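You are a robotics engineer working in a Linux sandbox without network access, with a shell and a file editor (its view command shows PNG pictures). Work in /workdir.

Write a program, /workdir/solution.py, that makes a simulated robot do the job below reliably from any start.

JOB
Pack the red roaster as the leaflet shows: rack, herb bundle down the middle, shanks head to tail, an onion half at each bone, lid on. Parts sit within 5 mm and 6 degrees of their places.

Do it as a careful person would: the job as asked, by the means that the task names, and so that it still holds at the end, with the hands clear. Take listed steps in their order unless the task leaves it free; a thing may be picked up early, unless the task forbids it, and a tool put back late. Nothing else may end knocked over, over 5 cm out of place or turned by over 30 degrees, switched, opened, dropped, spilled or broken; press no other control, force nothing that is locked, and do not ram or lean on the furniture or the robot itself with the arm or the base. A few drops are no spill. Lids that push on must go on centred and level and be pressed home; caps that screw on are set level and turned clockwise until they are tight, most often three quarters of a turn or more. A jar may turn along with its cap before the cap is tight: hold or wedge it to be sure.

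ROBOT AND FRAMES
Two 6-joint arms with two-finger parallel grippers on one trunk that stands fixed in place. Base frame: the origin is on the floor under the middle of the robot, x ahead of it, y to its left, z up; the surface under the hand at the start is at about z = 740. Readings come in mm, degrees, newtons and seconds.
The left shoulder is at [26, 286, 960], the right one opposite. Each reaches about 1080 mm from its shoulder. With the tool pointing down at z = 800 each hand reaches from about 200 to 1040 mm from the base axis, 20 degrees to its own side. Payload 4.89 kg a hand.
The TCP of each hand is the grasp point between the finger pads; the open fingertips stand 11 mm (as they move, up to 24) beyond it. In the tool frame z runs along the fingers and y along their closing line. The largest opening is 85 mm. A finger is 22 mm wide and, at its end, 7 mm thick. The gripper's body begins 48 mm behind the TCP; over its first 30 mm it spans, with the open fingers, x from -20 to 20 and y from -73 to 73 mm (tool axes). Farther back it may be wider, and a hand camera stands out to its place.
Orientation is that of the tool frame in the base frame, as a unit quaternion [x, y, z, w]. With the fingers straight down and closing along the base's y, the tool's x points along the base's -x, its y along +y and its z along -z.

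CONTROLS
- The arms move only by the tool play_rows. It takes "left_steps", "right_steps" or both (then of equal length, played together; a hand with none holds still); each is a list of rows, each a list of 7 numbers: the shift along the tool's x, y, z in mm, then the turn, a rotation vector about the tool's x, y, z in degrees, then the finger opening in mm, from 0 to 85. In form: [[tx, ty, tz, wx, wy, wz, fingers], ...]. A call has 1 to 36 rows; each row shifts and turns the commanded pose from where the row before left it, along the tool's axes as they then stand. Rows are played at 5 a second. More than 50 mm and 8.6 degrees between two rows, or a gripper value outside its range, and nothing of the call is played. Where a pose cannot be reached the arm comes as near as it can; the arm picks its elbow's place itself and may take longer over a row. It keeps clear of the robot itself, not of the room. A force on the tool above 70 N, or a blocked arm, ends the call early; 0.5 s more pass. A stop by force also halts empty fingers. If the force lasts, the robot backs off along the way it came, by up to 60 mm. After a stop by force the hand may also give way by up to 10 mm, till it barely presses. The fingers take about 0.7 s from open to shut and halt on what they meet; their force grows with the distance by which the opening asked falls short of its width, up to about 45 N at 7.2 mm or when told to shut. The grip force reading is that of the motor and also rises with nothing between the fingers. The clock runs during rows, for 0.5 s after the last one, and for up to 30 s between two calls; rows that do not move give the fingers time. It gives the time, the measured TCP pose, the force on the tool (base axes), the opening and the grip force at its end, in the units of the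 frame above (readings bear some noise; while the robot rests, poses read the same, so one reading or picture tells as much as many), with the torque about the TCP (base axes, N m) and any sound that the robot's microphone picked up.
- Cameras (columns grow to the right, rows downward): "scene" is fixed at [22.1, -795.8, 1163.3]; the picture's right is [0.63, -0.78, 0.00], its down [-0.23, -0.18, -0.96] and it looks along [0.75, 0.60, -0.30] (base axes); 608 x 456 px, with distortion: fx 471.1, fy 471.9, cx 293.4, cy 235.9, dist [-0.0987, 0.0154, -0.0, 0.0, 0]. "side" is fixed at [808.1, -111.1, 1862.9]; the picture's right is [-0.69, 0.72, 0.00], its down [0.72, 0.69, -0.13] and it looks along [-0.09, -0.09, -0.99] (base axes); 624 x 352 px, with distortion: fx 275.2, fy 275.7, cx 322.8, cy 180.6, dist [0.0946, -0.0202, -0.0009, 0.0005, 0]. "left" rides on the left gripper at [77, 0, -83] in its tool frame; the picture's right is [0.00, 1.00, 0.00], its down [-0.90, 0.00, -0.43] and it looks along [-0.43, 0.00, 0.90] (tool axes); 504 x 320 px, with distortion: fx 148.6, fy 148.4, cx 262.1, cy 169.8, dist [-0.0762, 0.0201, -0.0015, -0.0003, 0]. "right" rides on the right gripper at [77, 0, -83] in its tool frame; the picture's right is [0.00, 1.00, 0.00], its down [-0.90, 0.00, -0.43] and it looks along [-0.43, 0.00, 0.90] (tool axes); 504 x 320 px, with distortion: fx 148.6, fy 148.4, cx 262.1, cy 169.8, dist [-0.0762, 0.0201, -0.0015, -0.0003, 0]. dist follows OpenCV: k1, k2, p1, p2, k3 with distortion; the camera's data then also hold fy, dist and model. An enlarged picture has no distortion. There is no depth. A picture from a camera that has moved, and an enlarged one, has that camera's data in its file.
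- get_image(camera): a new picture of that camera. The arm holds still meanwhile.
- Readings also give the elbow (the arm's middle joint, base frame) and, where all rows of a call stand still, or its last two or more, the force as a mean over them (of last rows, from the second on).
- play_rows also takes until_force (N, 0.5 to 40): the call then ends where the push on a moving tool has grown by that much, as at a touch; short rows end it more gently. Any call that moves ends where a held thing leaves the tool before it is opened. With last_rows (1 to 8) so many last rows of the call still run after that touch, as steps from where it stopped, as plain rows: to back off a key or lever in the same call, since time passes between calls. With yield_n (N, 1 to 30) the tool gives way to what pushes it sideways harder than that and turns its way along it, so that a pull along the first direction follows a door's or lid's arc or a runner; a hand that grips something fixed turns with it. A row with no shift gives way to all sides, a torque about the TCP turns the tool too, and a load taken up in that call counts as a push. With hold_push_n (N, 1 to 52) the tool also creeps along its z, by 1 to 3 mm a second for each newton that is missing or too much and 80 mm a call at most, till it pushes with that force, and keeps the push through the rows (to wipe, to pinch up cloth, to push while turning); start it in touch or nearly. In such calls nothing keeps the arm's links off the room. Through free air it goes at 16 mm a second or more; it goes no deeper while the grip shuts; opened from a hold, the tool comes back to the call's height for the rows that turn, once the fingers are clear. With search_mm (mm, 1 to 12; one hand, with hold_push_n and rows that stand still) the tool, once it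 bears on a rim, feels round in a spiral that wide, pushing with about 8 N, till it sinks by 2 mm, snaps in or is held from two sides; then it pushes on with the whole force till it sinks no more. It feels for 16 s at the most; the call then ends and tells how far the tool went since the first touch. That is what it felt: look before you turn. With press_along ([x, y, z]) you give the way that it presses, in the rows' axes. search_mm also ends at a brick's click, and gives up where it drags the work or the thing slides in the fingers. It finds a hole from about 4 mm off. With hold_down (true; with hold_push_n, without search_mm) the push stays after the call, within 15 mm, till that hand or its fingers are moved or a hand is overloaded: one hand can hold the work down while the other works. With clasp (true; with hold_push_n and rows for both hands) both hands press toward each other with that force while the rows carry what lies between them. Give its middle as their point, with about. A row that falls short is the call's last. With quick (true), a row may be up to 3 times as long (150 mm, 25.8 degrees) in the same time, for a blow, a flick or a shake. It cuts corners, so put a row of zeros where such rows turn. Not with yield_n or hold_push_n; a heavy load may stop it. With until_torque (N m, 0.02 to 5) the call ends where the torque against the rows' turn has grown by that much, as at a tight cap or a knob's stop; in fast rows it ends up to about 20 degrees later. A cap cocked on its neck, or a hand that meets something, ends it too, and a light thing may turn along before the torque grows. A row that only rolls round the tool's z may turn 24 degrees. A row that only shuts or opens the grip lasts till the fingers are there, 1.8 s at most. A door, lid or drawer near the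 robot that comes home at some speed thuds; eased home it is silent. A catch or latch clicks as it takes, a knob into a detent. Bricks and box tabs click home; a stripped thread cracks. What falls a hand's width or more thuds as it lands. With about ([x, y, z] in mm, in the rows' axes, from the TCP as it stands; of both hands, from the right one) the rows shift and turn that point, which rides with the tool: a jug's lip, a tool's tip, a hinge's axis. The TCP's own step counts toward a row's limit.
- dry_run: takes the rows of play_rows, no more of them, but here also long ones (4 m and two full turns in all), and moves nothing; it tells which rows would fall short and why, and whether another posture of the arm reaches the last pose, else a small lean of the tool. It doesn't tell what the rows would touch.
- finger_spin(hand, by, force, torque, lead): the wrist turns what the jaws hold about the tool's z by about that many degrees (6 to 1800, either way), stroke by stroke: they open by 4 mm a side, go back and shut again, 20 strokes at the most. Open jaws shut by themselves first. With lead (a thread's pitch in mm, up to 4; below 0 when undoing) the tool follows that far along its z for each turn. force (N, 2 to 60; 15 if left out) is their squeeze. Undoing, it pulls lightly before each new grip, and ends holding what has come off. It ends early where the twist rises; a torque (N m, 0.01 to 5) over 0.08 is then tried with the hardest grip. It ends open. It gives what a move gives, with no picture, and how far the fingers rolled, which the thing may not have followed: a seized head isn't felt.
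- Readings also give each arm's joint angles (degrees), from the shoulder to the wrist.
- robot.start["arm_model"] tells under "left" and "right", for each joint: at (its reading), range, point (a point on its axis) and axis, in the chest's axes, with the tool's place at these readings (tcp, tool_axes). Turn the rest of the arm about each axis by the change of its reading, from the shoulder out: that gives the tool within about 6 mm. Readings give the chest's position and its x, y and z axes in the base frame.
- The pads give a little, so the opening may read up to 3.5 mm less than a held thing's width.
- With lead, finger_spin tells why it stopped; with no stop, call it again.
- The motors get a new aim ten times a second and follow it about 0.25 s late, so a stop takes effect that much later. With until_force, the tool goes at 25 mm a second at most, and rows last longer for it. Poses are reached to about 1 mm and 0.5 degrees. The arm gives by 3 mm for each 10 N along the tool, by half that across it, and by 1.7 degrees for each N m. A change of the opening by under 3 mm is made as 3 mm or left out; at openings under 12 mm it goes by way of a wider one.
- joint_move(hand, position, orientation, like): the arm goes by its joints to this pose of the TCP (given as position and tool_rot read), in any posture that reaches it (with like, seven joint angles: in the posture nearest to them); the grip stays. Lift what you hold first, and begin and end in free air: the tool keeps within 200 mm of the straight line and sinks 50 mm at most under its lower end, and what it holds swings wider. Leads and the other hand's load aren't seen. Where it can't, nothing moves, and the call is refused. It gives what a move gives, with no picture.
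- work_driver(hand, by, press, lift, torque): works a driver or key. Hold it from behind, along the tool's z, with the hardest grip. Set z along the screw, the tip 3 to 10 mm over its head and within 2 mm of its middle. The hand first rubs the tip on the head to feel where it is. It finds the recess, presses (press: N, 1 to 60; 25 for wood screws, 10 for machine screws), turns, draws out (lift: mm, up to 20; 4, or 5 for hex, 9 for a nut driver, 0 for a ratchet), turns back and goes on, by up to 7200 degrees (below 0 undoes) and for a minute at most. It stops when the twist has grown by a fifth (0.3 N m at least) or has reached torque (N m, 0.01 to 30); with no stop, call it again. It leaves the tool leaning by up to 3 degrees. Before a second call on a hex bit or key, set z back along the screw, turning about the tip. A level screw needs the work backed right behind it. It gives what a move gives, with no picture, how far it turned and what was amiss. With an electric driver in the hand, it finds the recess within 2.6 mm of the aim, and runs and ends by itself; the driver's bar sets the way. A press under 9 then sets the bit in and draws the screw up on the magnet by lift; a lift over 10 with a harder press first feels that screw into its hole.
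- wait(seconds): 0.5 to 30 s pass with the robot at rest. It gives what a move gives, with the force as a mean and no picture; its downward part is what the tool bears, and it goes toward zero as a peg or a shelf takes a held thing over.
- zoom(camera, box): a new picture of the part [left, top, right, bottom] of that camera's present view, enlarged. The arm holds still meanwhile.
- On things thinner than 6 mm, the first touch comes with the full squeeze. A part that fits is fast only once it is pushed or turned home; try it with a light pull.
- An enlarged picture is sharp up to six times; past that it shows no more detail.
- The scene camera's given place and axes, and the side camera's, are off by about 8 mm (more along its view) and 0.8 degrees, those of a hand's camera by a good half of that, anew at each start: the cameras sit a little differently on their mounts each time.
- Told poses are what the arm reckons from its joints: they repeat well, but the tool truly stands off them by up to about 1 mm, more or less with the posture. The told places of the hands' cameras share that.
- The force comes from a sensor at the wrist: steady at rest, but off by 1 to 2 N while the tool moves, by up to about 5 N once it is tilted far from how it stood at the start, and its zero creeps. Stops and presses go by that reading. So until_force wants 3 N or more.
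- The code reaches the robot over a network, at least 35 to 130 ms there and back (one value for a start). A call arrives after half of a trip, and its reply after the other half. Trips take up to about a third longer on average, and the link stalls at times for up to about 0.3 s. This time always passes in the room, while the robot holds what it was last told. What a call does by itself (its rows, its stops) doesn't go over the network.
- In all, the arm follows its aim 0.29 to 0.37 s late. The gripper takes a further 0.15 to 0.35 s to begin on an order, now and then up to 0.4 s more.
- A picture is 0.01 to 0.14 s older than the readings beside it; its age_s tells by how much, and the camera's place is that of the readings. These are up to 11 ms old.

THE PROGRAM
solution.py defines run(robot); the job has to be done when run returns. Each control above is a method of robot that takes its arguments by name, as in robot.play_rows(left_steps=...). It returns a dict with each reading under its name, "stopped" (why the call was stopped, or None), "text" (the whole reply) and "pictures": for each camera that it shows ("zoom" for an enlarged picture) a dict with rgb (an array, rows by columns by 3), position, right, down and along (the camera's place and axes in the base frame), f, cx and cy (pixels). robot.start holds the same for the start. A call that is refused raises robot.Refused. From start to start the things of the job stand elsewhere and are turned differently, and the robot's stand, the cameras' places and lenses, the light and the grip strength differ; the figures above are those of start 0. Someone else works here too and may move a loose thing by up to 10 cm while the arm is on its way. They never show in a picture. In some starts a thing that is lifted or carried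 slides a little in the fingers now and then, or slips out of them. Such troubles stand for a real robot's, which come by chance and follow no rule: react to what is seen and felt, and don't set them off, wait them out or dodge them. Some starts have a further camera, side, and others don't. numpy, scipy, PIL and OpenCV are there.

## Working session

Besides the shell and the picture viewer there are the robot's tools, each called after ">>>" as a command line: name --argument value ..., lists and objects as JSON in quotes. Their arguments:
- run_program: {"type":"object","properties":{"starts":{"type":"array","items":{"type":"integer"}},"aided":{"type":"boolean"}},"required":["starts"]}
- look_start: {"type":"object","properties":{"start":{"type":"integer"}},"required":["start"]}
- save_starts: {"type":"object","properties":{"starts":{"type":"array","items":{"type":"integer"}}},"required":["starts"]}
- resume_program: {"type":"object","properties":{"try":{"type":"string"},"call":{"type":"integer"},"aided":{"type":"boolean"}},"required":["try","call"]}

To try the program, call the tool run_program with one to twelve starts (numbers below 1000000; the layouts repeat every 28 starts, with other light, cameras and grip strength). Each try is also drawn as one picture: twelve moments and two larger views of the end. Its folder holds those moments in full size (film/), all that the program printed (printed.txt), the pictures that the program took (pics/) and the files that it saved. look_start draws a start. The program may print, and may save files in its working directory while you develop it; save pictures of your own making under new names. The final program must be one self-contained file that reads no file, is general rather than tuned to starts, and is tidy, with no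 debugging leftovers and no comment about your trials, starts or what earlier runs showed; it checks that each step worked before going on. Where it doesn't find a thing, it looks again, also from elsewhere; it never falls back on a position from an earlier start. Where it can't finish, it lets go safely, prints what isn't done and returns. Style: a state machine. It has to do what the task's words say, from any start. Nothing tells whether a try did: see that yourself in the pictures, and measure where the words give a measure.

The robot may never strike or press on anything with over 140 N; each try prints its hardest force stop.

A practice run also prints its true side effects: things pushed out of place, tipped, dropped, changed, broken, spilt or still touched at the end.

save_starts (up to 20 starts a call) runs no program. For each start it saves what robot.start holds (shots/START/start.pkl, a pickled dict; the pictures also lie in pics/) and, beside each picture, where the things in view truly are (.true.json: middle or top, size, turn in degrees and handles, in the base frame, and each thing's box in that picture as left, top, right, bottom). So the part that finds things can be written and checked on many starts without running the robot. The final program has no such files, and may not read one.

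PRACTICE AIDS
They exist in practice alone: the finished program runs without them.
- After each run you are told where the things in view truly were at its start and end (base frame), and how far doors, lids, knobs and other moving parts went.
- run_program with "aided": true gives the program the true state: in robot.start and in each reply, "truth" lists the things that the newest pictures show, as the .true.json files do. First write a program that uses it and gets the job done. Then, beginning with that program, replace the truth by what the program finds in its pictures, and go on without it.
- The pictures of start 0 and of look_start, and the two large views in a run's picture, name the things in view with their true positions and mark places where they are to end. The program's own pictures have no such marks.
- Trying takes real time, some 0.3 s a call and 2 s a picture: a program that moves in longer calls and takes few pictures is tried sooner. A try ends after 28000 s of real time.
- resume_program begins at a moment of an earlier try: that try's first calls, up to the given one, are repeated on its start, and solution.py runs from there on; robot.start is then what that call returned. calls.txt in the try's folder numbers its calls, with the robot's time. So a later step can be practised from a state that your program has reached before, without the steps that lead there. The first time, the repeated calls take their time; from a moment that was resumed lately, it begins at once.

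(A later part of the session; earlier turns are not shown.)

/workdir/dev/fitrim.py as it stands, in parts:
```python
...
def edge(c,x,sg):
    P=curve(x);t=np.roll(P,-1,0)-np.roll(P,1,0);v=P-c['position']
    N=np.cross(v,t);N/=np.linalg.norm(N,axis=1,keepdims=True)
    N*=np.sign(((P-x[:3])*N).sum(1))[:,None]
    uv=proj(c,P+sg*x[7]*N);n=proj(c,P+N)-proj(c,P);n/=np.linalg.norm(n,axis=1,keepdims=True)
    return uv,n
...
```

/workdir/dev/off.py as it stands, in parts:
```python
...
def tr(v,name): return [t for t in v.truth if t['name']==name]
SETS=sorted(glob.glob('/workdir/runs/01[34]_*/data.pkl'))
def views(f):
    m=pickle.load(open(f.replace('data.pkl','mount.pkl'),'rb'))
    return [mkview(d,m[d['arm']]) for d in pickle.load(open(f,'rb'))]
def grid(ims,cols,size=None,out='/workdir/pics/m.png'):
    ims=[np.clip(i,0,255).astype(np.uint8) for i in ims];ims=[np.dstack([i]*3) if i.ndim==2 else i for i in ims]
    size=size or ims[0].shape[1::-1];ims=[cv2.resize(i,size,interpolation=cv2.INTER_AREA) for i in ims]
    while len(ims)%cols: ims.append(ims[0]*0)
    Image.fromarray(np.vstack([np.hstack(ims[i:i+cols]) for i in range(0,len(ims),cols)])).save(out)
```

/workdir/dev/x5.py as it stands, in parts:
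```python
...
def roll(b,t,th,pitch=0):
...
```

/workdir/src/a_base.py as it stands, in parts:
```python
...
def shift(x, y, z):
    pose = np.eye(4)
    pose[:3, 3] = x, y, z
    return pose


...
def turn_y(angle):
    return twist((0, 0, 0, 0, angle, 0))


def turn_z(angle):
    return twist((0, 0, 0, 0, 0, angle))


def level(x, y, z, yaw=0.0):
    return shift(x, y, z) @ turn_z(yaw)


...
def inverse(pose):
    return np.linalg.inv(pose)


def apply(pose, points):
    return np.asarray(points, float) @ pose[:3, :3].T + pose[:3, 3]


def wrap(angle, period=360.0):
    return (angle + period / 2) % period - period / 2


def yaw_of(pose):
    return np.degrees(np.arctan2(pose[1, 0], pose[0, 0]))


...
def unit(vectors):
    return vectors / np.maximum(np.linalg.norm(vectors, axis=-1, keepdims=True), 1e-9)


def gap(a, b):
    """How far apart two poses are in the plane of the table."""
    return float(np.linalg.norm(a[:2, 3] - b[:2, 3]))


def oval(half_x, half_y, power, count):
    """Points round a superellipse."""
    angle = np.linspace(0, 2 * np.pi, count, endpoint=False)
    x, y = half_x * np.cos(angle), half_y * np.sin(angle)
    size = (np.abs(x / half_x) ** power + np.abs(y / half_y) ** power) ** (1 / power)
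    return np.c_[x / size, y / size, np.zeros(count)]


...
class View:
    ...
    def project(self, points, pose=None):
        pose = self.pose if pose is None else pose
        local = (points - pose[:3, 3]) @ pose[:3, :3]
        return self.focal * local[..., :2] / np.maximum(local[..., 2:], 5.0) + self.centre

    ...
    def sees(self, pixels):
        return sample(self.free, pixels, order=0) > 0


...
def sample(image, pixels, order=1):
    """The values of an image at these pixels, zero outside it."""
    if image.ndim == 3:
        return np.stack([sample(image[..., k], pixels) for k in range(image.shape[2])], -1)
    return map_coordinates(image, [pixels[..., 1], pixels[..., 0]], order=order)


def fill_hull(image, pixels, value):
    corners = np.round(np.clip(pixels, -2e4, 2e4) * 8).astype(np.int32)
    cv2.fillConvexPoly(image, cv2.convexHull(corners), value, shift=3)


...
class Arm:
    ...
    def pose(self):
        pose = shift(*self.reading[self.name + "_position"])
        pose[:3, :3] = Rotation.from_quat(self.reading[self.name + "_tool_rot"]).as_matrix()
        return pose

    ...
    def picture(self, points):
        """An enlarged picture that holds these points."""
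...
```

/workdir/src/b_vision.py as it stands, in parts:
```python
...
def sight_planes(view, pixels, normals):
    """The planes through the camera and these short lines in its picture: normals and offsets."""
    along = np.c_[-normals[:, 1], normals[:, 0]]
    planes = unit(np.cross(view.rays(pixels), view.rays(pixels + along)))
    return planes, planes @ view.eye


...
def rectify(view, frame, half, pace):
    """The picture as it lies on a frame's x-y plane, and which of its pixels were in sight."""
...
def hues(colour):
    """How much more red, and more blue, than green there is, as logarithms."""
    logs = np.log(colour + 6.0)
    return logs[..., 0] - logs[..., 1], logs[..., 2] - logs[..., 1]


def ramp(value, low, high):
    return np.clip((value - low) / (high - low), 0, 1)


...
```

View /workdir/pics/m.png

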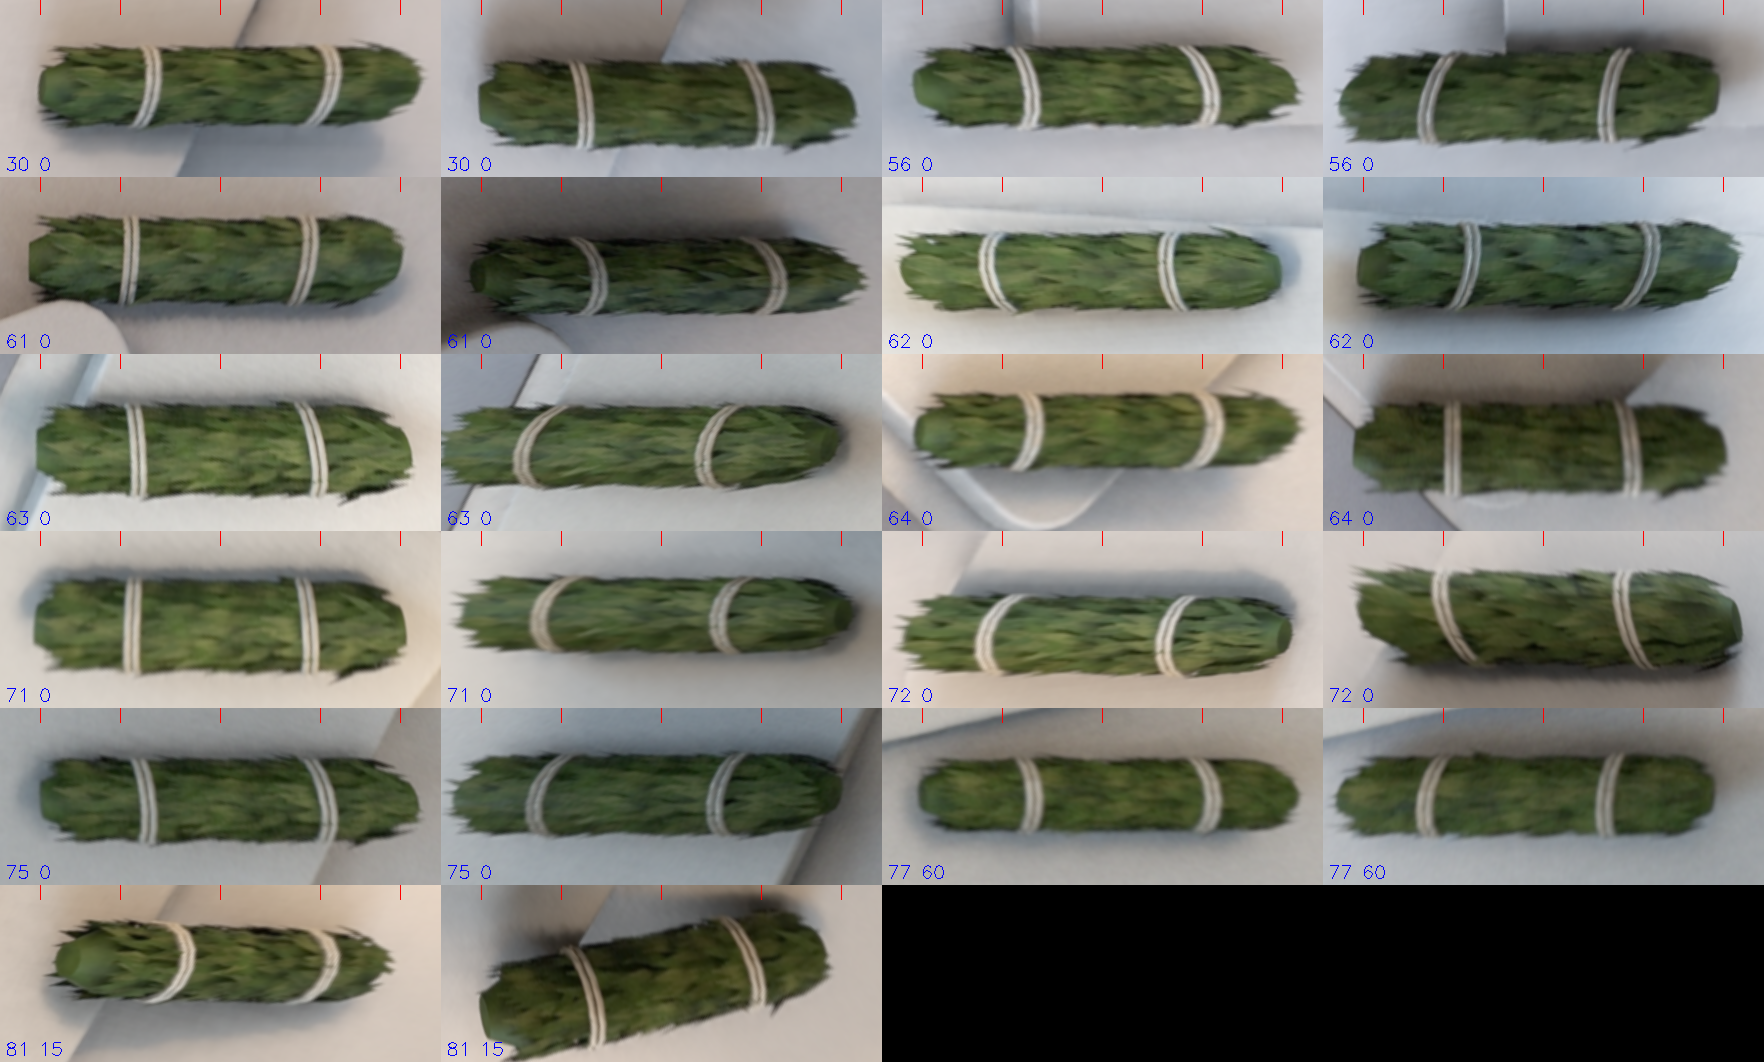

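```bash
cd /workdir && cat > src/c_shapes.py <<'E'


# ---------------------------------------------------------------------------------------------
# Shapes. Each gives its outline in a picture, its plan, and maps of where it may lie.

def redness(image):
    red, blue = hues(image)
    return ramp(red, 0.45, 0.75) * ramp(blue, 0.25, 0.1)


def purpleness(image):
    red, blue = hues(image)
    return ramp(red + blue, 0.25, 0.55) * ramp(blue, 0.0, 0.12)


def greenness(image):
    red, blue = hues(image)
    return ramp(red + blue, -0.2, -0.45)


def darkness(image, pace):
    """How much darker than its surroundings each pixel is, from 0 to 1."""
    shade = np.log(image.min(2) + 6.0)
    around = cv2.morphologyEx(cv2.GaussianBlur(shade, (0, 0), 3 / pace), cv2.MORPH_CLOSE,
                              disc(45 / pace), borderType=cv2.BORDER_REPLICATE)
    return ramp(around - shade, 0.35, 0.75)


def disc(radius):
    return cv2.getStructuringElement(cv2.MORPH_ELLIPSE, (2 * int(radius) + 1,) * 2)


def curve_normals(pixels):
    """The outward normals of a closed curve in a picture."""
    along = unit(np.roll(pixels, -1, 0) - np.roll(pixels, 1, 0))
    normals = np.c_[along[:, 1], -along[:, 0]]
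    return normals * np.sign(((pixels - pixels.mean(0)) * normals).sum())


class Rim:
    """The roaster, known by the inner edge of its red rim. Its frame lies in its foot."""

    slack, period, sight, band = 1.0, 180, 87.3, (0, 7)
    points = oval(122.7, 87.2, 3.09, 160) + [0, 0, sight]
    plan = points[:, :2]

    def outline(self, view, pose):
        return self.points, -curve_normals(view.project(apply(pose, self.points)))

    def maps(self, image, pace):
        return 1 - redness(image), 1 - cv2.dilate(redness(image), disc(3 / pace))


class Lid:
    """The lid, known by the bead round its edge. Its frame lies in its foot."""

    slack, period, sight, band = 1.5, 180, 10.2, (3, 14)
    points = oval(123.1, 87.6, 3.16, 160) + [0, 0, sight]
    plan = oval(128.0, 92.5, 3.16, 60)[:, :2]

    def outline(self, view, pose):
        pixels = view.project(apply(pose, self.points))
        normals = curve_normals(pixels)
        planes = sight_planes(view, pixels, normals)[0] @ pose[:3, :3]
        return self.points + 4.9 * planes, normals

    def maps(self, image, pace):
        return redness(image), redness(image)


class Food:
    """A solid of rings round an axis. Its frame lies in its middle.

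    A ring is its place on the axis, its radius, and the radius's waves: cos, sin, cos 2, sin 2.
    """

    sight, band, axis, rings = 0.0, (4, 12), np.eye(4), ()

    def __init__(self):
        rings = np.array([ring + (0,) * (6 - len(ring)) for ring in self.rings], float)
        run = np.r_[0, np.cumsum(np.hypot(*np.diff(rings[:, :2], axis=0).T))]
        rings = np.stack([np.interp(np.linspace(0, run[-1], int(run[-1] / 2)), run, column)
                          for column in rings.T], 1)
        self.along, self.radius = rings[:, 0], rings[:, 1]
        self.angles = np.arange(0.0, 360.0, 5.0)
        cos, sin = np.cos(np.radians(self.angles)), np.sin(np.radians(self.angles))
        radii = rings[:, 1:] @ [np.ones_like(cos), cos, sin, cos * cos - sin * sin, 2 * sin * cos]
        self.skin = apply(self.axis, np.stack([rings[:, :1] + 0 * radii, radii * cos, radii * sin], -1))
        self.points = self.skin.reshape(-1, 3)
        self.plan = cv2.convexHull(self.points[:, :2].astype(np.float32))[:, 0]
        self.size = float(np.linalg.norm(self.points, axis=1).max())

    def silhouette(self, view, pose):
        pixels = view.project(apply(pose, self.skin))
        mask = np.zeros(view.free.shape, np.uint8)
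        for ring in range(0, len(pixels) - 1, 2):
            fill_hull(mask, pixels[ring:ring + 3].reshape(-1, 2), 255)
        return mask, pixels.reshape(-1, 2)

    def outline(self, view, pose):
        mask, pixels = self.silhouette(view, pose)
        contours = cv2.findContours(mask, cv2.RETR_EXTERNAL, cv2.CHAIN_APPROX_NONE)[0]
        if not contours or len(max(contours, key=len)) < 30:
            return np.zeros((0, 3)), np.zeros((0, 2))
        curve = gaussian_filter1d(max(contours, key=len)[:, 0] * 1.0, 3, axis=0, mode="wrap")
        normals = curve_normals(curve)
        keep = np.nonzero(((curve > 3) & (curve < view.size - 4)).all(1))[0][::1 + len(curve) // 200]
        nearest = cKDTree(pixels).query(curve[keep] + 12 * normals[keep])[1]
        return self.points[nearest], normals[keep]


class Shank(Food):
    """x runs to the bone; upright, the herb crust lies between +y and +z."""

    name, slack, period, rest = "shank", 2.0, 360, 26.0
    rings = (
        (-62.5, 4.9, -0.4, -1.3, -1.1, 0.7), (-59, 13.2, 0.3, -2.0, 0.3, 1.5),
        (-55, 17.7, 0.5, -2.6, -0.4, 1.4), (-50, 20.9, 0.4, -1.8, -0.9, 1.1),
        (-44, 23.8, 0.7, -1.4, -1.1, 0.9), (-37, 25.5, 0.3, -0.9, -1.8, 0.4),
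        (-30, 26.2, -0.2, -1.2, -1.3, 0.3), (-22, 26.4, 0.3, -1.0, -0.3, 0.1),
        (-14, 25.1, 0.5, -0.3, -0.1, 0.5), (-6, 23.3, 1.2, -0.3, -0.6, 0.4),
        (2, 21.1, 1.3, -0.8, -1.0, -0.4), (10, 18.6, 0.7, -1.2, -0.9, -0.5),
        (18, 16.0, -0.1, -1.1, 0.2, -0.5), (26, 13.7, 1.1, -1.1, 0.5, -0.6),
        (34, 11.7, 2.6, -1.4, -0.3, -0.1), (41, 10.0, 1.8, -0.5), (46, 8.4, 1.9, -0.2),
        (50, 5.9, 1.4, -1.7), (54, 5.7, 1.3, -2.0), (58, 6.9, 1.4, -2.0), (62.5, 6.9, 1.5, -1.8),
    )

    def maps(self, image, pace):
        dark = darkness(image, pace)
        warm = ramp(hues(cv2.GaussianBlur(image, (0, 0), 3 / pace))[1], -0.05, -0.2)
        return dark * warm * (1 - redness(image)), dark * (1 - purpleness(image))

    def roll_of_crust(self, views, pose):
        """The turn about x that lays the model's crust on the one seen."""
        skin = self.skin[(self.along > -50) & (self.along < 28)]
        points, outward = apply(pose, skin), unit(skin * [0, 1, 1]) @ pose[:3, :3].T
        vote = np.zeros(len(self.angles))
        for view in views:
            pixels = view.project(points)
            colour = sample(view.colour, pixels)
            facing = ramp((outward * unit(view.eye - points)).sum(-1), 0.2, 0.6) * view.sees(pixels)
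            pale = np.median(view.colour[view.colour.min(2) >= np.percentile(view.colour.min(2), 70)], 0)
            red, blue = (hue - cast for hue, cast in zip(hues(colour), hues(pale)))
            vote += (facing * ramp(blue, 0.0, -0.25) * np.clip((0.14 - red) / 0.1, -1, 1)).sum(0)
        rolls = np.arange(-180.0, 180.0)
        crust = ramp(np.abs(wrap(self.angles - 42 - rolls[:, None])), 58, 42)
        return rolls[np.argmax(crust @ vote)]


class Onion(Food):
    """z runs from the flat base up to the cut face."""

    name, slack, period, rest, axis = "onion half", 1.2, 0, 14.0, turn_y(-90)
    rings = ((-14, 22.0), (-9, 23.0), (-4, 22.7), (0, 21.7), (4, 20.2), (9, 17.7), (14, 14.5))

    def maps(self, image, pace):
        filled = cv2.morphologyEx(purpleness(image), cv2.MORPH_CLOSE, disc(16 / pace))
        return filled, purpleness(image)


class Herb(Food):
    """x runs from the stems to the tips."""

    name, slack, period, rest = "herb bundle", 1.5, 180, 9.0
    rings = ((-45, 5.0), (-41, 8.8, 0, 0, 0.6), (-36, 9.8, 0, 0, 0.7), (32, 9.8, 0, 0, 0.7),
             (38, 8.3, 0, 0, 0.6), (42, 6.3), (45, 4.0))

    def maps(self, image, pace):
        dark = darkness(image, pace)
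        green = greenness(image) * ramp(hues(image)[0], 0.15, 0.0)
        return cv2.morphologyEx(dark * green, cv2.MORPH_CLOSE, disc(4 / pace)), dark


RIM, LID, SHANK, ONION, HERB = Rim(), Lid(), Shank(), Onion(), Herb()


def matches(shape, view, middle, half, least=0.3):
    """Level poses near a point, at its height, that suit the picture: (score, pose), best first."""
    pace = 2.0
    extent = np.abs(shape.plan).max() + 20
    frame = shift(middle[0], middle[1], middle[2] + shape.sight)
    image, in_sight, points = rectify(view, frame, np.add(half, extent), pace)
    inside, around = (np.where(in_sight, chart, blind).astype(np.float32)
                      for chart, blind in zip(shape.maps(image, pace), (0.2, 0.4)))
    size = int(extent / pace) + 1
    yaws = np.arange(0, max(shape.period, 1), 4 if extent > 100 else 10)
    scores = []
    for yaw in yaws:
        stamp = np.zeros((2 * size + 1,) * 2, np.uint8)
        corners = (shape.plan @ turn_z(yaw)[:2, :2].T / pace + size) * 8
        cv2.fillPoly(stamp, [np.round(corners).astype(np.int32)], 1, shift=3)
        away = cv2.distanceTransform(1 - stamp, cv2.DIST_L2, 3) * pace
        band = (away > shape.band[0]) & (away <= shape.band[1])
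        scores.append(cv2.filter2D(inside, -1, stamp / stamp.sum(), borderType=cv2.BORDER_CONSTANT)
                      - cv2.filter2D(around, -1, band / band.sum(), borderType=cv2.BORDER_REPLICATE))
    best, turn = np.max(scores, 0), np.argmax(scores, 0)
    best[(np.abs(points - frame[:3, 3])[..., :2] > half).any(-1)] = -1
    found = []
    while best.max() > least and len(found) < 6:
        peak = np.unravel_index(np.argmax(best), best.shape)
        found.append((best[peak], level(*points[peak][:2], middle[2], yaws[turn[peak]])))
        local = apply(inverse(found[-1][1]), points)[..., :2]
        best[(np.abs(local) < np.abs(shape.plan).max(0) + 8).all(-1)] = -1
    return found
E
cat > dev/t7.py <<'E'
exec(open('/workdir/dev/off.py').read())
KINDS={'red roaster':RIM,'red roaster lid':LID,'seared lamb shank':SHANK,'red onion half':ONION,'herb bundle':HERB}
def tpose(t):
    c=list(t['centre']);n=t['name']
    if 'roaster' in n: c[2]=740
    return level(*c,t['yaw']+(0 if 'shank' in n else 90))
if __name__=='__main__':
  for f in SETS:
    V=views(f);print(f[-16:-9])
    for i,names,mid,half in((0,['red roaster','red roaster lid'],(850,-250),(300,400)),(1,['seared lamb shank','red onion half','herb bundle'],(850,150),(350,450)),(13,['seared lamb shank','red onion half','herb bundle'],(850,150),(350,450))):
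        v=V[i];o=''
        for n in names:
            s=KINDS[n];t0=time.time()
            M=matches(s,v,(*mid,740 if i==0 else 748+s.rest),half,0.2);o+=' | '+n[-7:]
            for sc,p in M:
                T=min((tpose(t) for t in tr(V[13 if i else 0],n)),key=lambda T:gap(T,p))
                o+=' %.2f'%sc+('(%d,%d)'%(gap(T,p),wrap(yaw_of(p)-yaw_of(T),s.period or 1)) if gap(T,p)<25 else '[X]')
        print('  ',i,o,round(time.time()-t0,2))
E
python3 dev/t7.py
```

```text
start30
   0  | roaster 0.37(2,0) 0.30[X] 0.30[X] 0.26[X] 0.24[X] 0.22[X] | ter lid 0.90(3,1) 0.30[X] 0.26[X] 0.65
   1  | b shank 0.82(2,-2) 0.57(3,5) 0.31[X] 0.30[X] 0.27[X] 0.21[X] | on half 0.48(1,0) 0.45(1,0) |  bundle 0.44(1,2) 0.42
   13  | b shank 0.82(1,-2) 0.55(3,5) 0.31[X] 0.29[X] 0.29[X] 0.23[X] | on half 0.51(1,0) 0.50(3,0) |  bundle 0.51(3,2) 0.39
start56
   0  | roaster 0.32(13,-14) 0.27[X] 0.26[X] 0.23[X] 0.22[X] 0.22[X] | ter lid 0.89(3,-1) 0.34[X] 0.34[X] 0.7
   1  | b shank 0.77(0,1) 0.74(1,1) 0.34[X] 0.30[X] 0.28[X] 0.22[X] | on half 0.49(1,0) 0.40(3,0) 0.34[X] 0.22[X] |  bundle 0.41(3,0) 0.4
   13  | b shank 0.74(1,1) 0.69(0,1) 0.33[X] 0.26[X] 0.26[X] 0.25[X] | on half 0.53(3,0) 0.51(0,0) |  bundle 0.58(3,0) 0.39
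start61
   0  | roaster 0.36(3,0) 0.29[X] 0.27[X] 0.26[X] 0.22[X] 0.22[X] | ter lid 0.88(3,2) 0.40[X] 0.38[X] 0.65
   1  | b shank 0.76(2,-3) 0.76(3,-4) 0.30[X] 0.25[X] 0.24[X] 0.22[X] | on half 0.62(2,0) 0.55(4,0) |  bundle 0.44(8,-1) 0.39
   13  | b shank 0.76(3,-4) 0.70(2,-3) 0.30[X] 0.26[X] 0.21[X] 0.21[X] | on half 0.69(4,0) 0.65(0,0) |  bundle 0.54(6,-1) 0.39
start62
   0  | roaster 0.40(3,-1) 0.34[X] 0.26[X] 0.25[X] 0.25[X] | ter lid 0.87(4,3) 0.39[X] 0.29[X] 0.66
   1  | b shank 0.70(3,-7) 0.60(2,1) 0.28[X] 0.22[X] 0.22[X] 0.21[X] | on half 0.42(4,0) 0.40(4,0) |  bundle 0.63(4,5) 0.38
   13  | b shank 0.71(3,-7) 0.60(0,1) 0.30[X] 0.22[X] 0.20[X] | on half 0.60(4,0) 0.57(4,0) |  bundle 0.69(4,5) 0.23[X] 0.22[X] 0.4
start63
   0  | roaster 0.28[X] 0.26[X] 0.22[X] 0.22[X] 0.20[X] | ter lid 0.89(1,4) 0.37[X] 0.36[X] 0.65
   1  | b shank 0.77(1,2) 0.74(2,2) 0.34[X] 0.31[X] 0.26[X] 0.26[X] | on half 0.48(1,0) 0.47(0,0) |  bundle 0.60(5,-3) 0.4
   13  | b shank 0.82(1,2) 0.74(0,2) 0.33[X] 0.32[X] 0.27[X] 0.27[X] | on half 0.53(0,0) 0.50(1,0) |  bundle 0.71(5,-3) 0.39
start64
   0  | roaster 0.27[X] 0.26(10,-10) 0.24[X] 0.23[X] | ter lid 0.86(2,0) 0.38[X] 0.33[X] 0.67
   1  | b shank 0.85(4,0) 0.53(9,-3) 0.33[X] 0.32[X] 0.31[X] 0.26[X] | on half 0.28(4,0) 0.26(3,0) |  bundle 0.33(3,-5) 0.41
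   13  | b shank 0.84(2,0) 0.55(12,-3) 0.36[X] 0.33[X] 0.31[X] 0.27[X] | on half 0.32(1,0) 0.32(4,0) |  bundle 0.35(3,5) 0.39
start71
   0  | roaster 0.37(3,2) 0.26[X] 0.25[X] 0.22[X] 0.22[X] 0.20[X] | ter lid 0.89(2,-2) 0.43[X] 0.26[X] 0.65
   1  | b shank 0.75(1,2) 0.72(2,2) 0.35[X] 0.28[X] 0.28[X] 0.26[X] | on half 0.41(5,0) 0.38(2,0) |  bundle 0.42(3,-1) 0.4
   13  | b shank 0.80(3,2) 0.71(2,2) 0.35[X] 0.31[X] 0.26[X] 0.26[X] | on half 0.35(3,0) 0.35(3,0) |  bundle 0.59(3,-1) 0.39
start72
   0  | roaster 0.29[X] 0.27(9,21) 0.26[X] 0.24[X] 0.23[X] 0.23[X] | ter lid 0.89(4,0) 0.32[X] 0.26[X] 0.65
   1  | b shank 0.68(4,1) 0.48(1,4) 0.33[X] 0.29[X] 0.29[X] 0.26[X] | on half 0.47(3,0) 0.41(3,0) |  bundle 0.40(4,1) 0.39
   13  | b shank 0.65(2,1) 0.44(2,4) 0.31[X] 0.31[X] 0.25[X] 0.25[X] | on half 0.47(3,0) 0.45(3,0) |  bundle 0.51(4,1) 0.38
start75
   0  | roaster 0.28[X] 0.28[X] 0.25[X] 0.23[X] 0.22[X] 0.20[X] | ter lid 0.87(2,2) 0.32[X] 0.30[X] 0.64
   1  | b shank 0.71(2,3) 0.69(7,-4) 0.29[X] 0.29[X] 0.27[X] 0.22[X] | on half 0.40(2,0) 0.35(2,0) |  bundle 0.53(3,4) 0.22[X] 0.4
   13  | b shank 0.73(7,-4) 0.71(2,3) 0.30[X] 0.30[X] 0.28[X] 0.23[X] | on half 0.42(0,0) 0.40(0,0) |  bundle 0.64(3,4) 0.24[X] 0.4
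start77
   0  | roaster 0.38(1,1) 0.30[X] 0.28[X] 0.27[X] 0.27[X] 0.23[X] | ter lid 0.86(5,0) 0.37[X] 0.29[X] 0.67
   1  | b shank 0.77(2,2) 0.30[X] 0.29[X] 0.29[X] 0.25(20,34) | on half 0.29(6,0) |  bundle 0.40(9,-1) 0.4
   13  | b shank 0.81(2,2) 0.56(5,4) 0.33[X] 0.31[X] 0.29[X] | on half 0.31(3,0) 0.29(1,0) |  bundle 0.47(9,-1) 0.41
start81
   0  | roaster 0.33[X] 0.31(3,1) 0.28[X] 0.24[X] 0.22[X] 0.22[X] | ter lid 0.88(3,0) 0.37[X] 0.21[X] 0.66
   1  | b shank 0.83(2,-3) 0.79(2,2) 0.33[X] 0.32[X] 0.28[X] 0.26[X] | on half 0.35(3,0) 0.29(3,0) |  bundle 0.28(5,-11) 0.41
   13  | b shank 0.88(4,-3) 0.81(3,2) 0.32[X] 0.31[X] 0.31[X] 0.25[X] | on half 0.42(3,0) 0.35(3,0) |  bundle 0.37(5,-1) 0.41
```

```bash
cd /workdir && cat > dev/t8.py <<'E'
exec(open('/workdir/dev/off.py').read())
ims=[]
for k in(4,5,9):
    V=views(SETS[k]);c=np.array(tr(V[0],'red roaster')[0]['centre'])
    im,ok,_=rectify(V[0],shift(c[0],c[1],827),(200,200),2);ims+=[im,255*RIM.maps(im,2)[1]]
    im,ok,_=rectify(V[13],shift(c[0]+30,c[1]+390,765),(230,230),2);ims+=[im,255*np.dstack([SHANK.maps(im,2)[0],HERB.maps(im,2)[0],ONION.maps(im,2)[0]]),255*np.dstack([darkness(im,2),purpleness(im),purpleness(im)])]
grid(ims,5,(400,400))
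E
python3 dev/t8.py
```

```text
(no output)
```

View /workdir/pics/m.png

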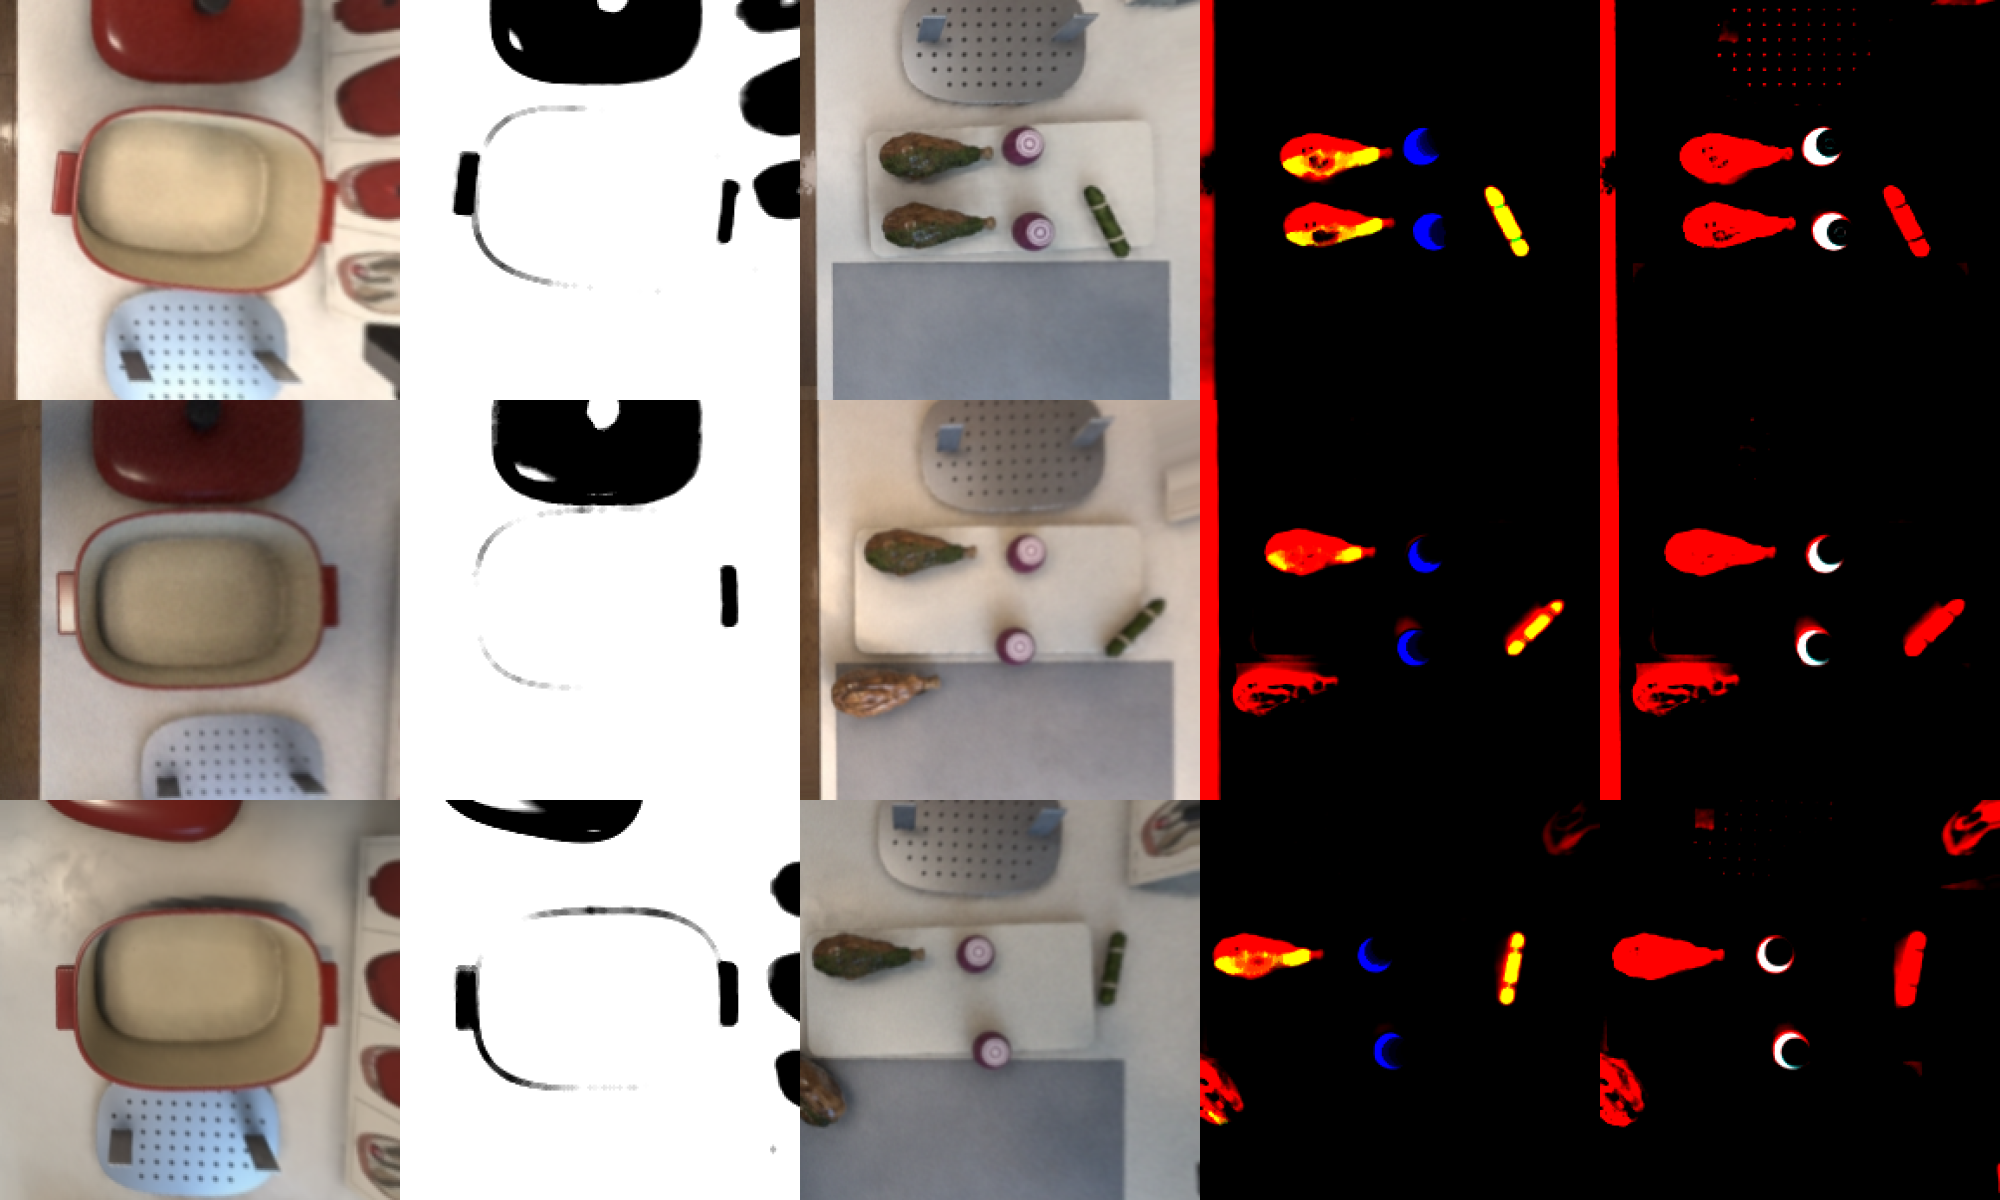

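```bash
cd /workdir && python3 - <<'E'
s=open('src/c_shapes.py').read()
old=s[s.index("def darkness(image, pace):"):s.index("def disc(radius):")]
new='''def dip(chart, width):
    """How far a map lies under its surroundings, in patches up to this wide (pixels)."""
    return cv2.morphologyEx(cv2.GaussianBlur(chart, (0, 0), 0.5 + width / 40), cv2.MORPH_CLOSE,
                            disc(width / 2), borderType=cv2.BORDER_REPLICATE) - chart


def brownness(image, pace):
    """Patches of brown or green on a paler and greyer ground."""
    blue = hues(cv2.GaussianBlur(image, (0, 0), 2 / pace))[1]
    contrast = dip(np.log(image.min(2) + 6.0), 90 / pace) + 1.5 * dip(blue, 90 / pace)
    return ramp(contrast, 0.6, 1.0) * ramp(blue, -0.05, -0.2) * (1 - redness(image))


'''
s=s.replace(old,new)
s=s.replace('''        return 1 - redness(image), 1 - cv2.dilate(redness(image), disc(3 / pace))
''','''        line = np.maximum(redness(image), ramp(dip(-hues(image)[0], 12 / pace), 0.06, 0.16))
        return 1 - redness(image), 1 - cv2.dilate(line, disc(3 / pace))
''')
old=s[s.index("        dark = darkness(image, pace)\n        warm"):s.index("    def roll_of_crust")]
s=s.replace(old,'''        return (brownness(image, pace),) * 2

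''')
old=s[s.index("        filled = cv2.morph"):s.index("class Herb")]
s=s.replace(old,'''        purple = purpleness(image)
        pink = ramp(np.add(*hues(image)), 0.06, 0.16) * cv2.dilate(purple, disc(25 / pace))
        return pink * (1 - redness(image)), purple


''')
old=s[s.index("        dark = darkness(image, pace)\n        green"):s.index("RIM, LID")]
s=s.replace(old,'''        brown = brownness(image, pace)
        green = cv2.dilate(brown * greenness(image), disc(4 / pace))
        return brown * green, brown


''')
s=s.replace("ramp(red + blue, -0.2, -0.45)","ramp(red + blue, -0.2, -0.4)")
open('src/c_shapes.py','w').write(s)
E
python3 dev/t7.py
```

```text
start30
   0  | roaster 0.91(0,0) 0.34[X] 0.32[X] 0.27[X] 0.25[X] 0.24[X] | ter lid 0.90(3,1) 0.30[X] 0.26[X] 0.72
   1  | b shank 0.82(2,-2) 0.62(4,5) 0.34[X] 0.32[X] 0.27[X] 0.24[X] | on half 0.98(1,0) 0.98(1,0) |  bundle 0.68(3,2) 0.22[X] 0.22[X] 0.52
   13  | b shank 0.82(1,-2) 0.64(4,5) 0.32[X] 0.31[X] 0.28[X] 0.24[X] | on half 0.99(2,0) 0.98(3,0) |  bundle 0.72(5,2) 0.25[X] 0.23[X] 0.48
start56
   0  | roaster 0.87(2,-2) 0.30[X] 0.27[X] 0.24[X] 0.23[X] 0.22[X] | ter lid 0.89(3,-1) 0.34[X] 0.34[X] 0.7
   1  | b shank 0.79(3,1) 0.76(1,1) 0.39[X] 0.32[X] 0.29[X] 0.22[X] | on half 1.00(1,0) 0.88(1,0) 0.29[X] 0.24[X] 0.24[X] 0.22[X] |  bundle 0.58(4,0) 0.33[X] 0.23[X] 0.48
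   13  | b shank 0.75(0,1) 0.70(0,1) 0.38[X] 0.28[X] 0.28[X] 0.26[X] | on half 1.00(0,0) 0.90(1,0) 0.25[X] 0.24[X] 0.21[X] |  bundle 0.71(5,0) 0.27[X] 0.22[X] 0.47
start61
   0  | roaster 0.88(1,0) 0.32[X] 0.28[X] 0.27[X] 0.24[X] 0.24[X] | ter lid 0.88(3,2) 0.40[X] 0.38[X] 0.75
   1  | b shank 0.76(2,-3) 0.75(3,-4) 0.29[X] 0.27[X] 0.26[X] 0.24[X] | on half 0.99(2,0) 0.99(3,0) 0.39[X] 0.20[X] |  bundle 0.74(6,-1) 0.46[X] 0.27[X] 0.26[X] 0.23[X] 0.22[X] 0.48
   13  | b shank 0.78(4,-4) 0.70(2,-3) 0.29[X] 0.28[X] 0.25[X] 0.23[X] | on half 0.99(0,0) 0.99(1,0) 0.34[X] |  bundle 0.75(6,-1) 0.51[X] 0.35[X] 0.33[X] 0.22[X] 0.22[X] 0.5
start62
   0  | roaster 0.93(1,-1) 0.34[X] 0.32[X] 0.31[X] 0.26[X] 0.23[X] | ter lid 0.87(4,3) 0.39[X] 0.29[X] 0.76
   1  | b shank 0.73(1,-7) 0.62(2,1) 0.32[X] 0.30[X] 0.29[X] 0.26[X] | on half 0.88(2,0) 0.82(2,0) |  bundle 0.74(4,5) 0.64[X] 0.59[X] 0.30[X] 0.27[X] 0.25[X] 0.49
   13  | b shank 0.74(0,3) 0.63(2,1) 0.32[X] 0.30[X] 0.26[X] 0.25[X] | on half 0.97(2,0) 0.96(4,0) 0.24[X] 0.23[X] 0.21[X] |  bundle 0.78(6,5) 0.64[X] 0.61[X] 0.30[X] 0.29[X] 0.26[X] 0.48
start63
   0  | roaster 0.86(1,-2) 0.28[X] 0.27[X] 0.26[X] 0.22[X] 0.22[X] | ter lid 0.89(1,4) 0.37[X] 0.36[X] 0.69
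   1  | b shank 0.76(0,2) 0.74(2,2) 0.39[X] 0.31[X] 0.28[X] 0.28[X] | on half 0.98(0,0) 0.96(0,0) |  bundle 0.79(5,-3) 0.37[X] 0.27[X] 0.23[X] 0.23[X] 0.22[X] 0.49
   13  | b shank 0.82(0,2) 0.75(0,2) 0.37[X] 0.32[X] 0.28[X] 0.27[X] | on half 0.98(1,0) 0.98(2,0) |  bundle 0.81(5,-3) 0.46[X] 0.36[X] 0.26[X] 0.23[X] 0.23[X] 0.5
start64
   0  | roaster 0.80(2,-2) 0.28[X] 0.27[X] 0.24[X] 0.21[X] 0.21[X] | ter lid 0.86(2,0) 0.38[X] 0.33[X] 0.7
   1  | b shank 0.81(4,0) 0.50(7,-3) 0.33[X] 0.31[X] 0.30[X] 0.26[X] | on half 0.94(2,0) 0.93(4,0) |  bundle 0.68(3,-5) 0.20[X] 0.47
   13  | b shank 0.81(2,0) 0.58(10,-3) 0.34[X] 0.33[X] 0.30[X] 0.30[X] | on half 0.96(1,0) 0.95(2,0) 0.22[X] |  bundle 0.73(3,5) 0.26[X] 0.20[X] 0.46
start71
   0  | roaster 0.87(1,2) 0.28[X] 0.27[X] 0.26[X] 0.24[X] 0.21[X] | ter lid 0.89(2,-2) 0.43[X] 0.26[X] 0.69
   1  | b shank 0.73(1,2) 0.72(2,2) 0.43[X] 0.30[X] 0.30[X] 0.28[X] | on half 0.96(3,0) 0.96(3,0) |  bundle 0.68(5,-1) 0.30[X] 0.47
   13  | b shank 0.78(3,2) 0.71(1,2) 0.38[X] 0.30[X] 0.27[X] 0.26[X] | on half 0.95(5,0) 0.94(5,0) |  bundle 0.78(3,-1) 0.39[X] 0.26[X] 0.26[X] 0.24[X] 0.21[X] 0.49
start72
   0  | roaster 0.92(1,1) 0.32[X] 0.27[X] 0.26[X] 0.24[X] 0.24[X] | ter lid 0.89(4,0) 0.32[X] 0.26[X] 0.74
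   1  | b shank 0.67(4,1) 0.49(3,4) 0.36[X] 0.32[X] 0.30[X] 0.27[X] | on half 0.99(1,0) 0.99(1,0) |  bundle 0.68(2,1) 0.41[X] 0.37[X] 0.48
   13  | b shank 0.66(2,1) 0.47(3,4) 0.34[X] 0.29[X] 0.28[X] 0.28[X] | on half 0.99(1,0) 0.98(1,0) |  bundle 0.75(2,1) 0.61[X] 0.41[X] 0.29[X] 0.27[X] 0.22[X] 0.49
start75
   0  | roaster 0.86(2,-2) 0.33[X] 0.30[X] 0.28[X] 0.26[X] 0.22[X] | ter lid 0.87(2,2) 0.32[X] 0.30[X] 0.65
   1  | b shank 0.72(0,3) 0.71(3,-4) 0.36[X] 0.32[X] 0.29[X] 0.28[X] | on half 0.97(1,0) 0.96(2,0) |  bundle 0.69(3,4) 0.59[X] 0.44[X] 0.29[X] 0.21[X] 0.21[X] 0.48
   13  | b shank 0.75(2,-4) 0.73(0,3) 0.36[X] 0.33[X] 0.30[X] 0.29[X] | on half 0.97(1,0) 0.97(1,0) |  bundle 0.73(3,4) 0.60[X] 0.52[X] 0.27[X] 0.26[X] 0.22[X] 0.54
start77
   0  | roaster 0.89(1,1) 0.30[X] 0.30[X] 0.27[X] 0.27[X] 0.27[X] | ter lid 0.86(5,0) 0.37[X] 0.29[X] 0.72
   1  | b shank 0.75(2,2) 0.31[X] 0.30[X] 0.28[X] 0.26[X] | on half 0.94(5,0) 0.86(1,0) |  bundle 0.69(8,-1) 0.26[X] 0.48
   13  | b shank 0.79(2,2) 0.68(2,4) 0.33[X] 0.31[X] 0.30[X] 0.28[X] | on half 0.95(3,0) 0.92(1,0) |  bundle 0.78(8,-1) 0.40[X] 0.24[X] 0.23[X] 0.23[X] 0.48
start81
   0  | roaster 0.88(0,1) 0.33[X] 0.29[X] 0.24[X] 0.23[X] 0.23[X] | ter lid 0.88(3,0) 0.37[X] 0.21[X] 0.77
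   1  | b shank 0.78(2,-3) 0.77(3,2) 0.31[X] 0.29[X] 0.28[X] 0.27[X] | on half 0.90(1,0) 0.87(1,0) 0.21[X] |  bundle 0.72(1,-11) 0.22[X] 0.46
   13  | b shank 0.85(4,-3) 0.78(3,2) 0.32[X] 0.30[X] 0.28[X] 0.23[X] | on half 0.93(1,0) 0.92(1,0) |  bundle 0.72(3,-1) 0.35[X] 0.28[X] 0.24[X] 0.22[X] 0.21[X] 0.48
```

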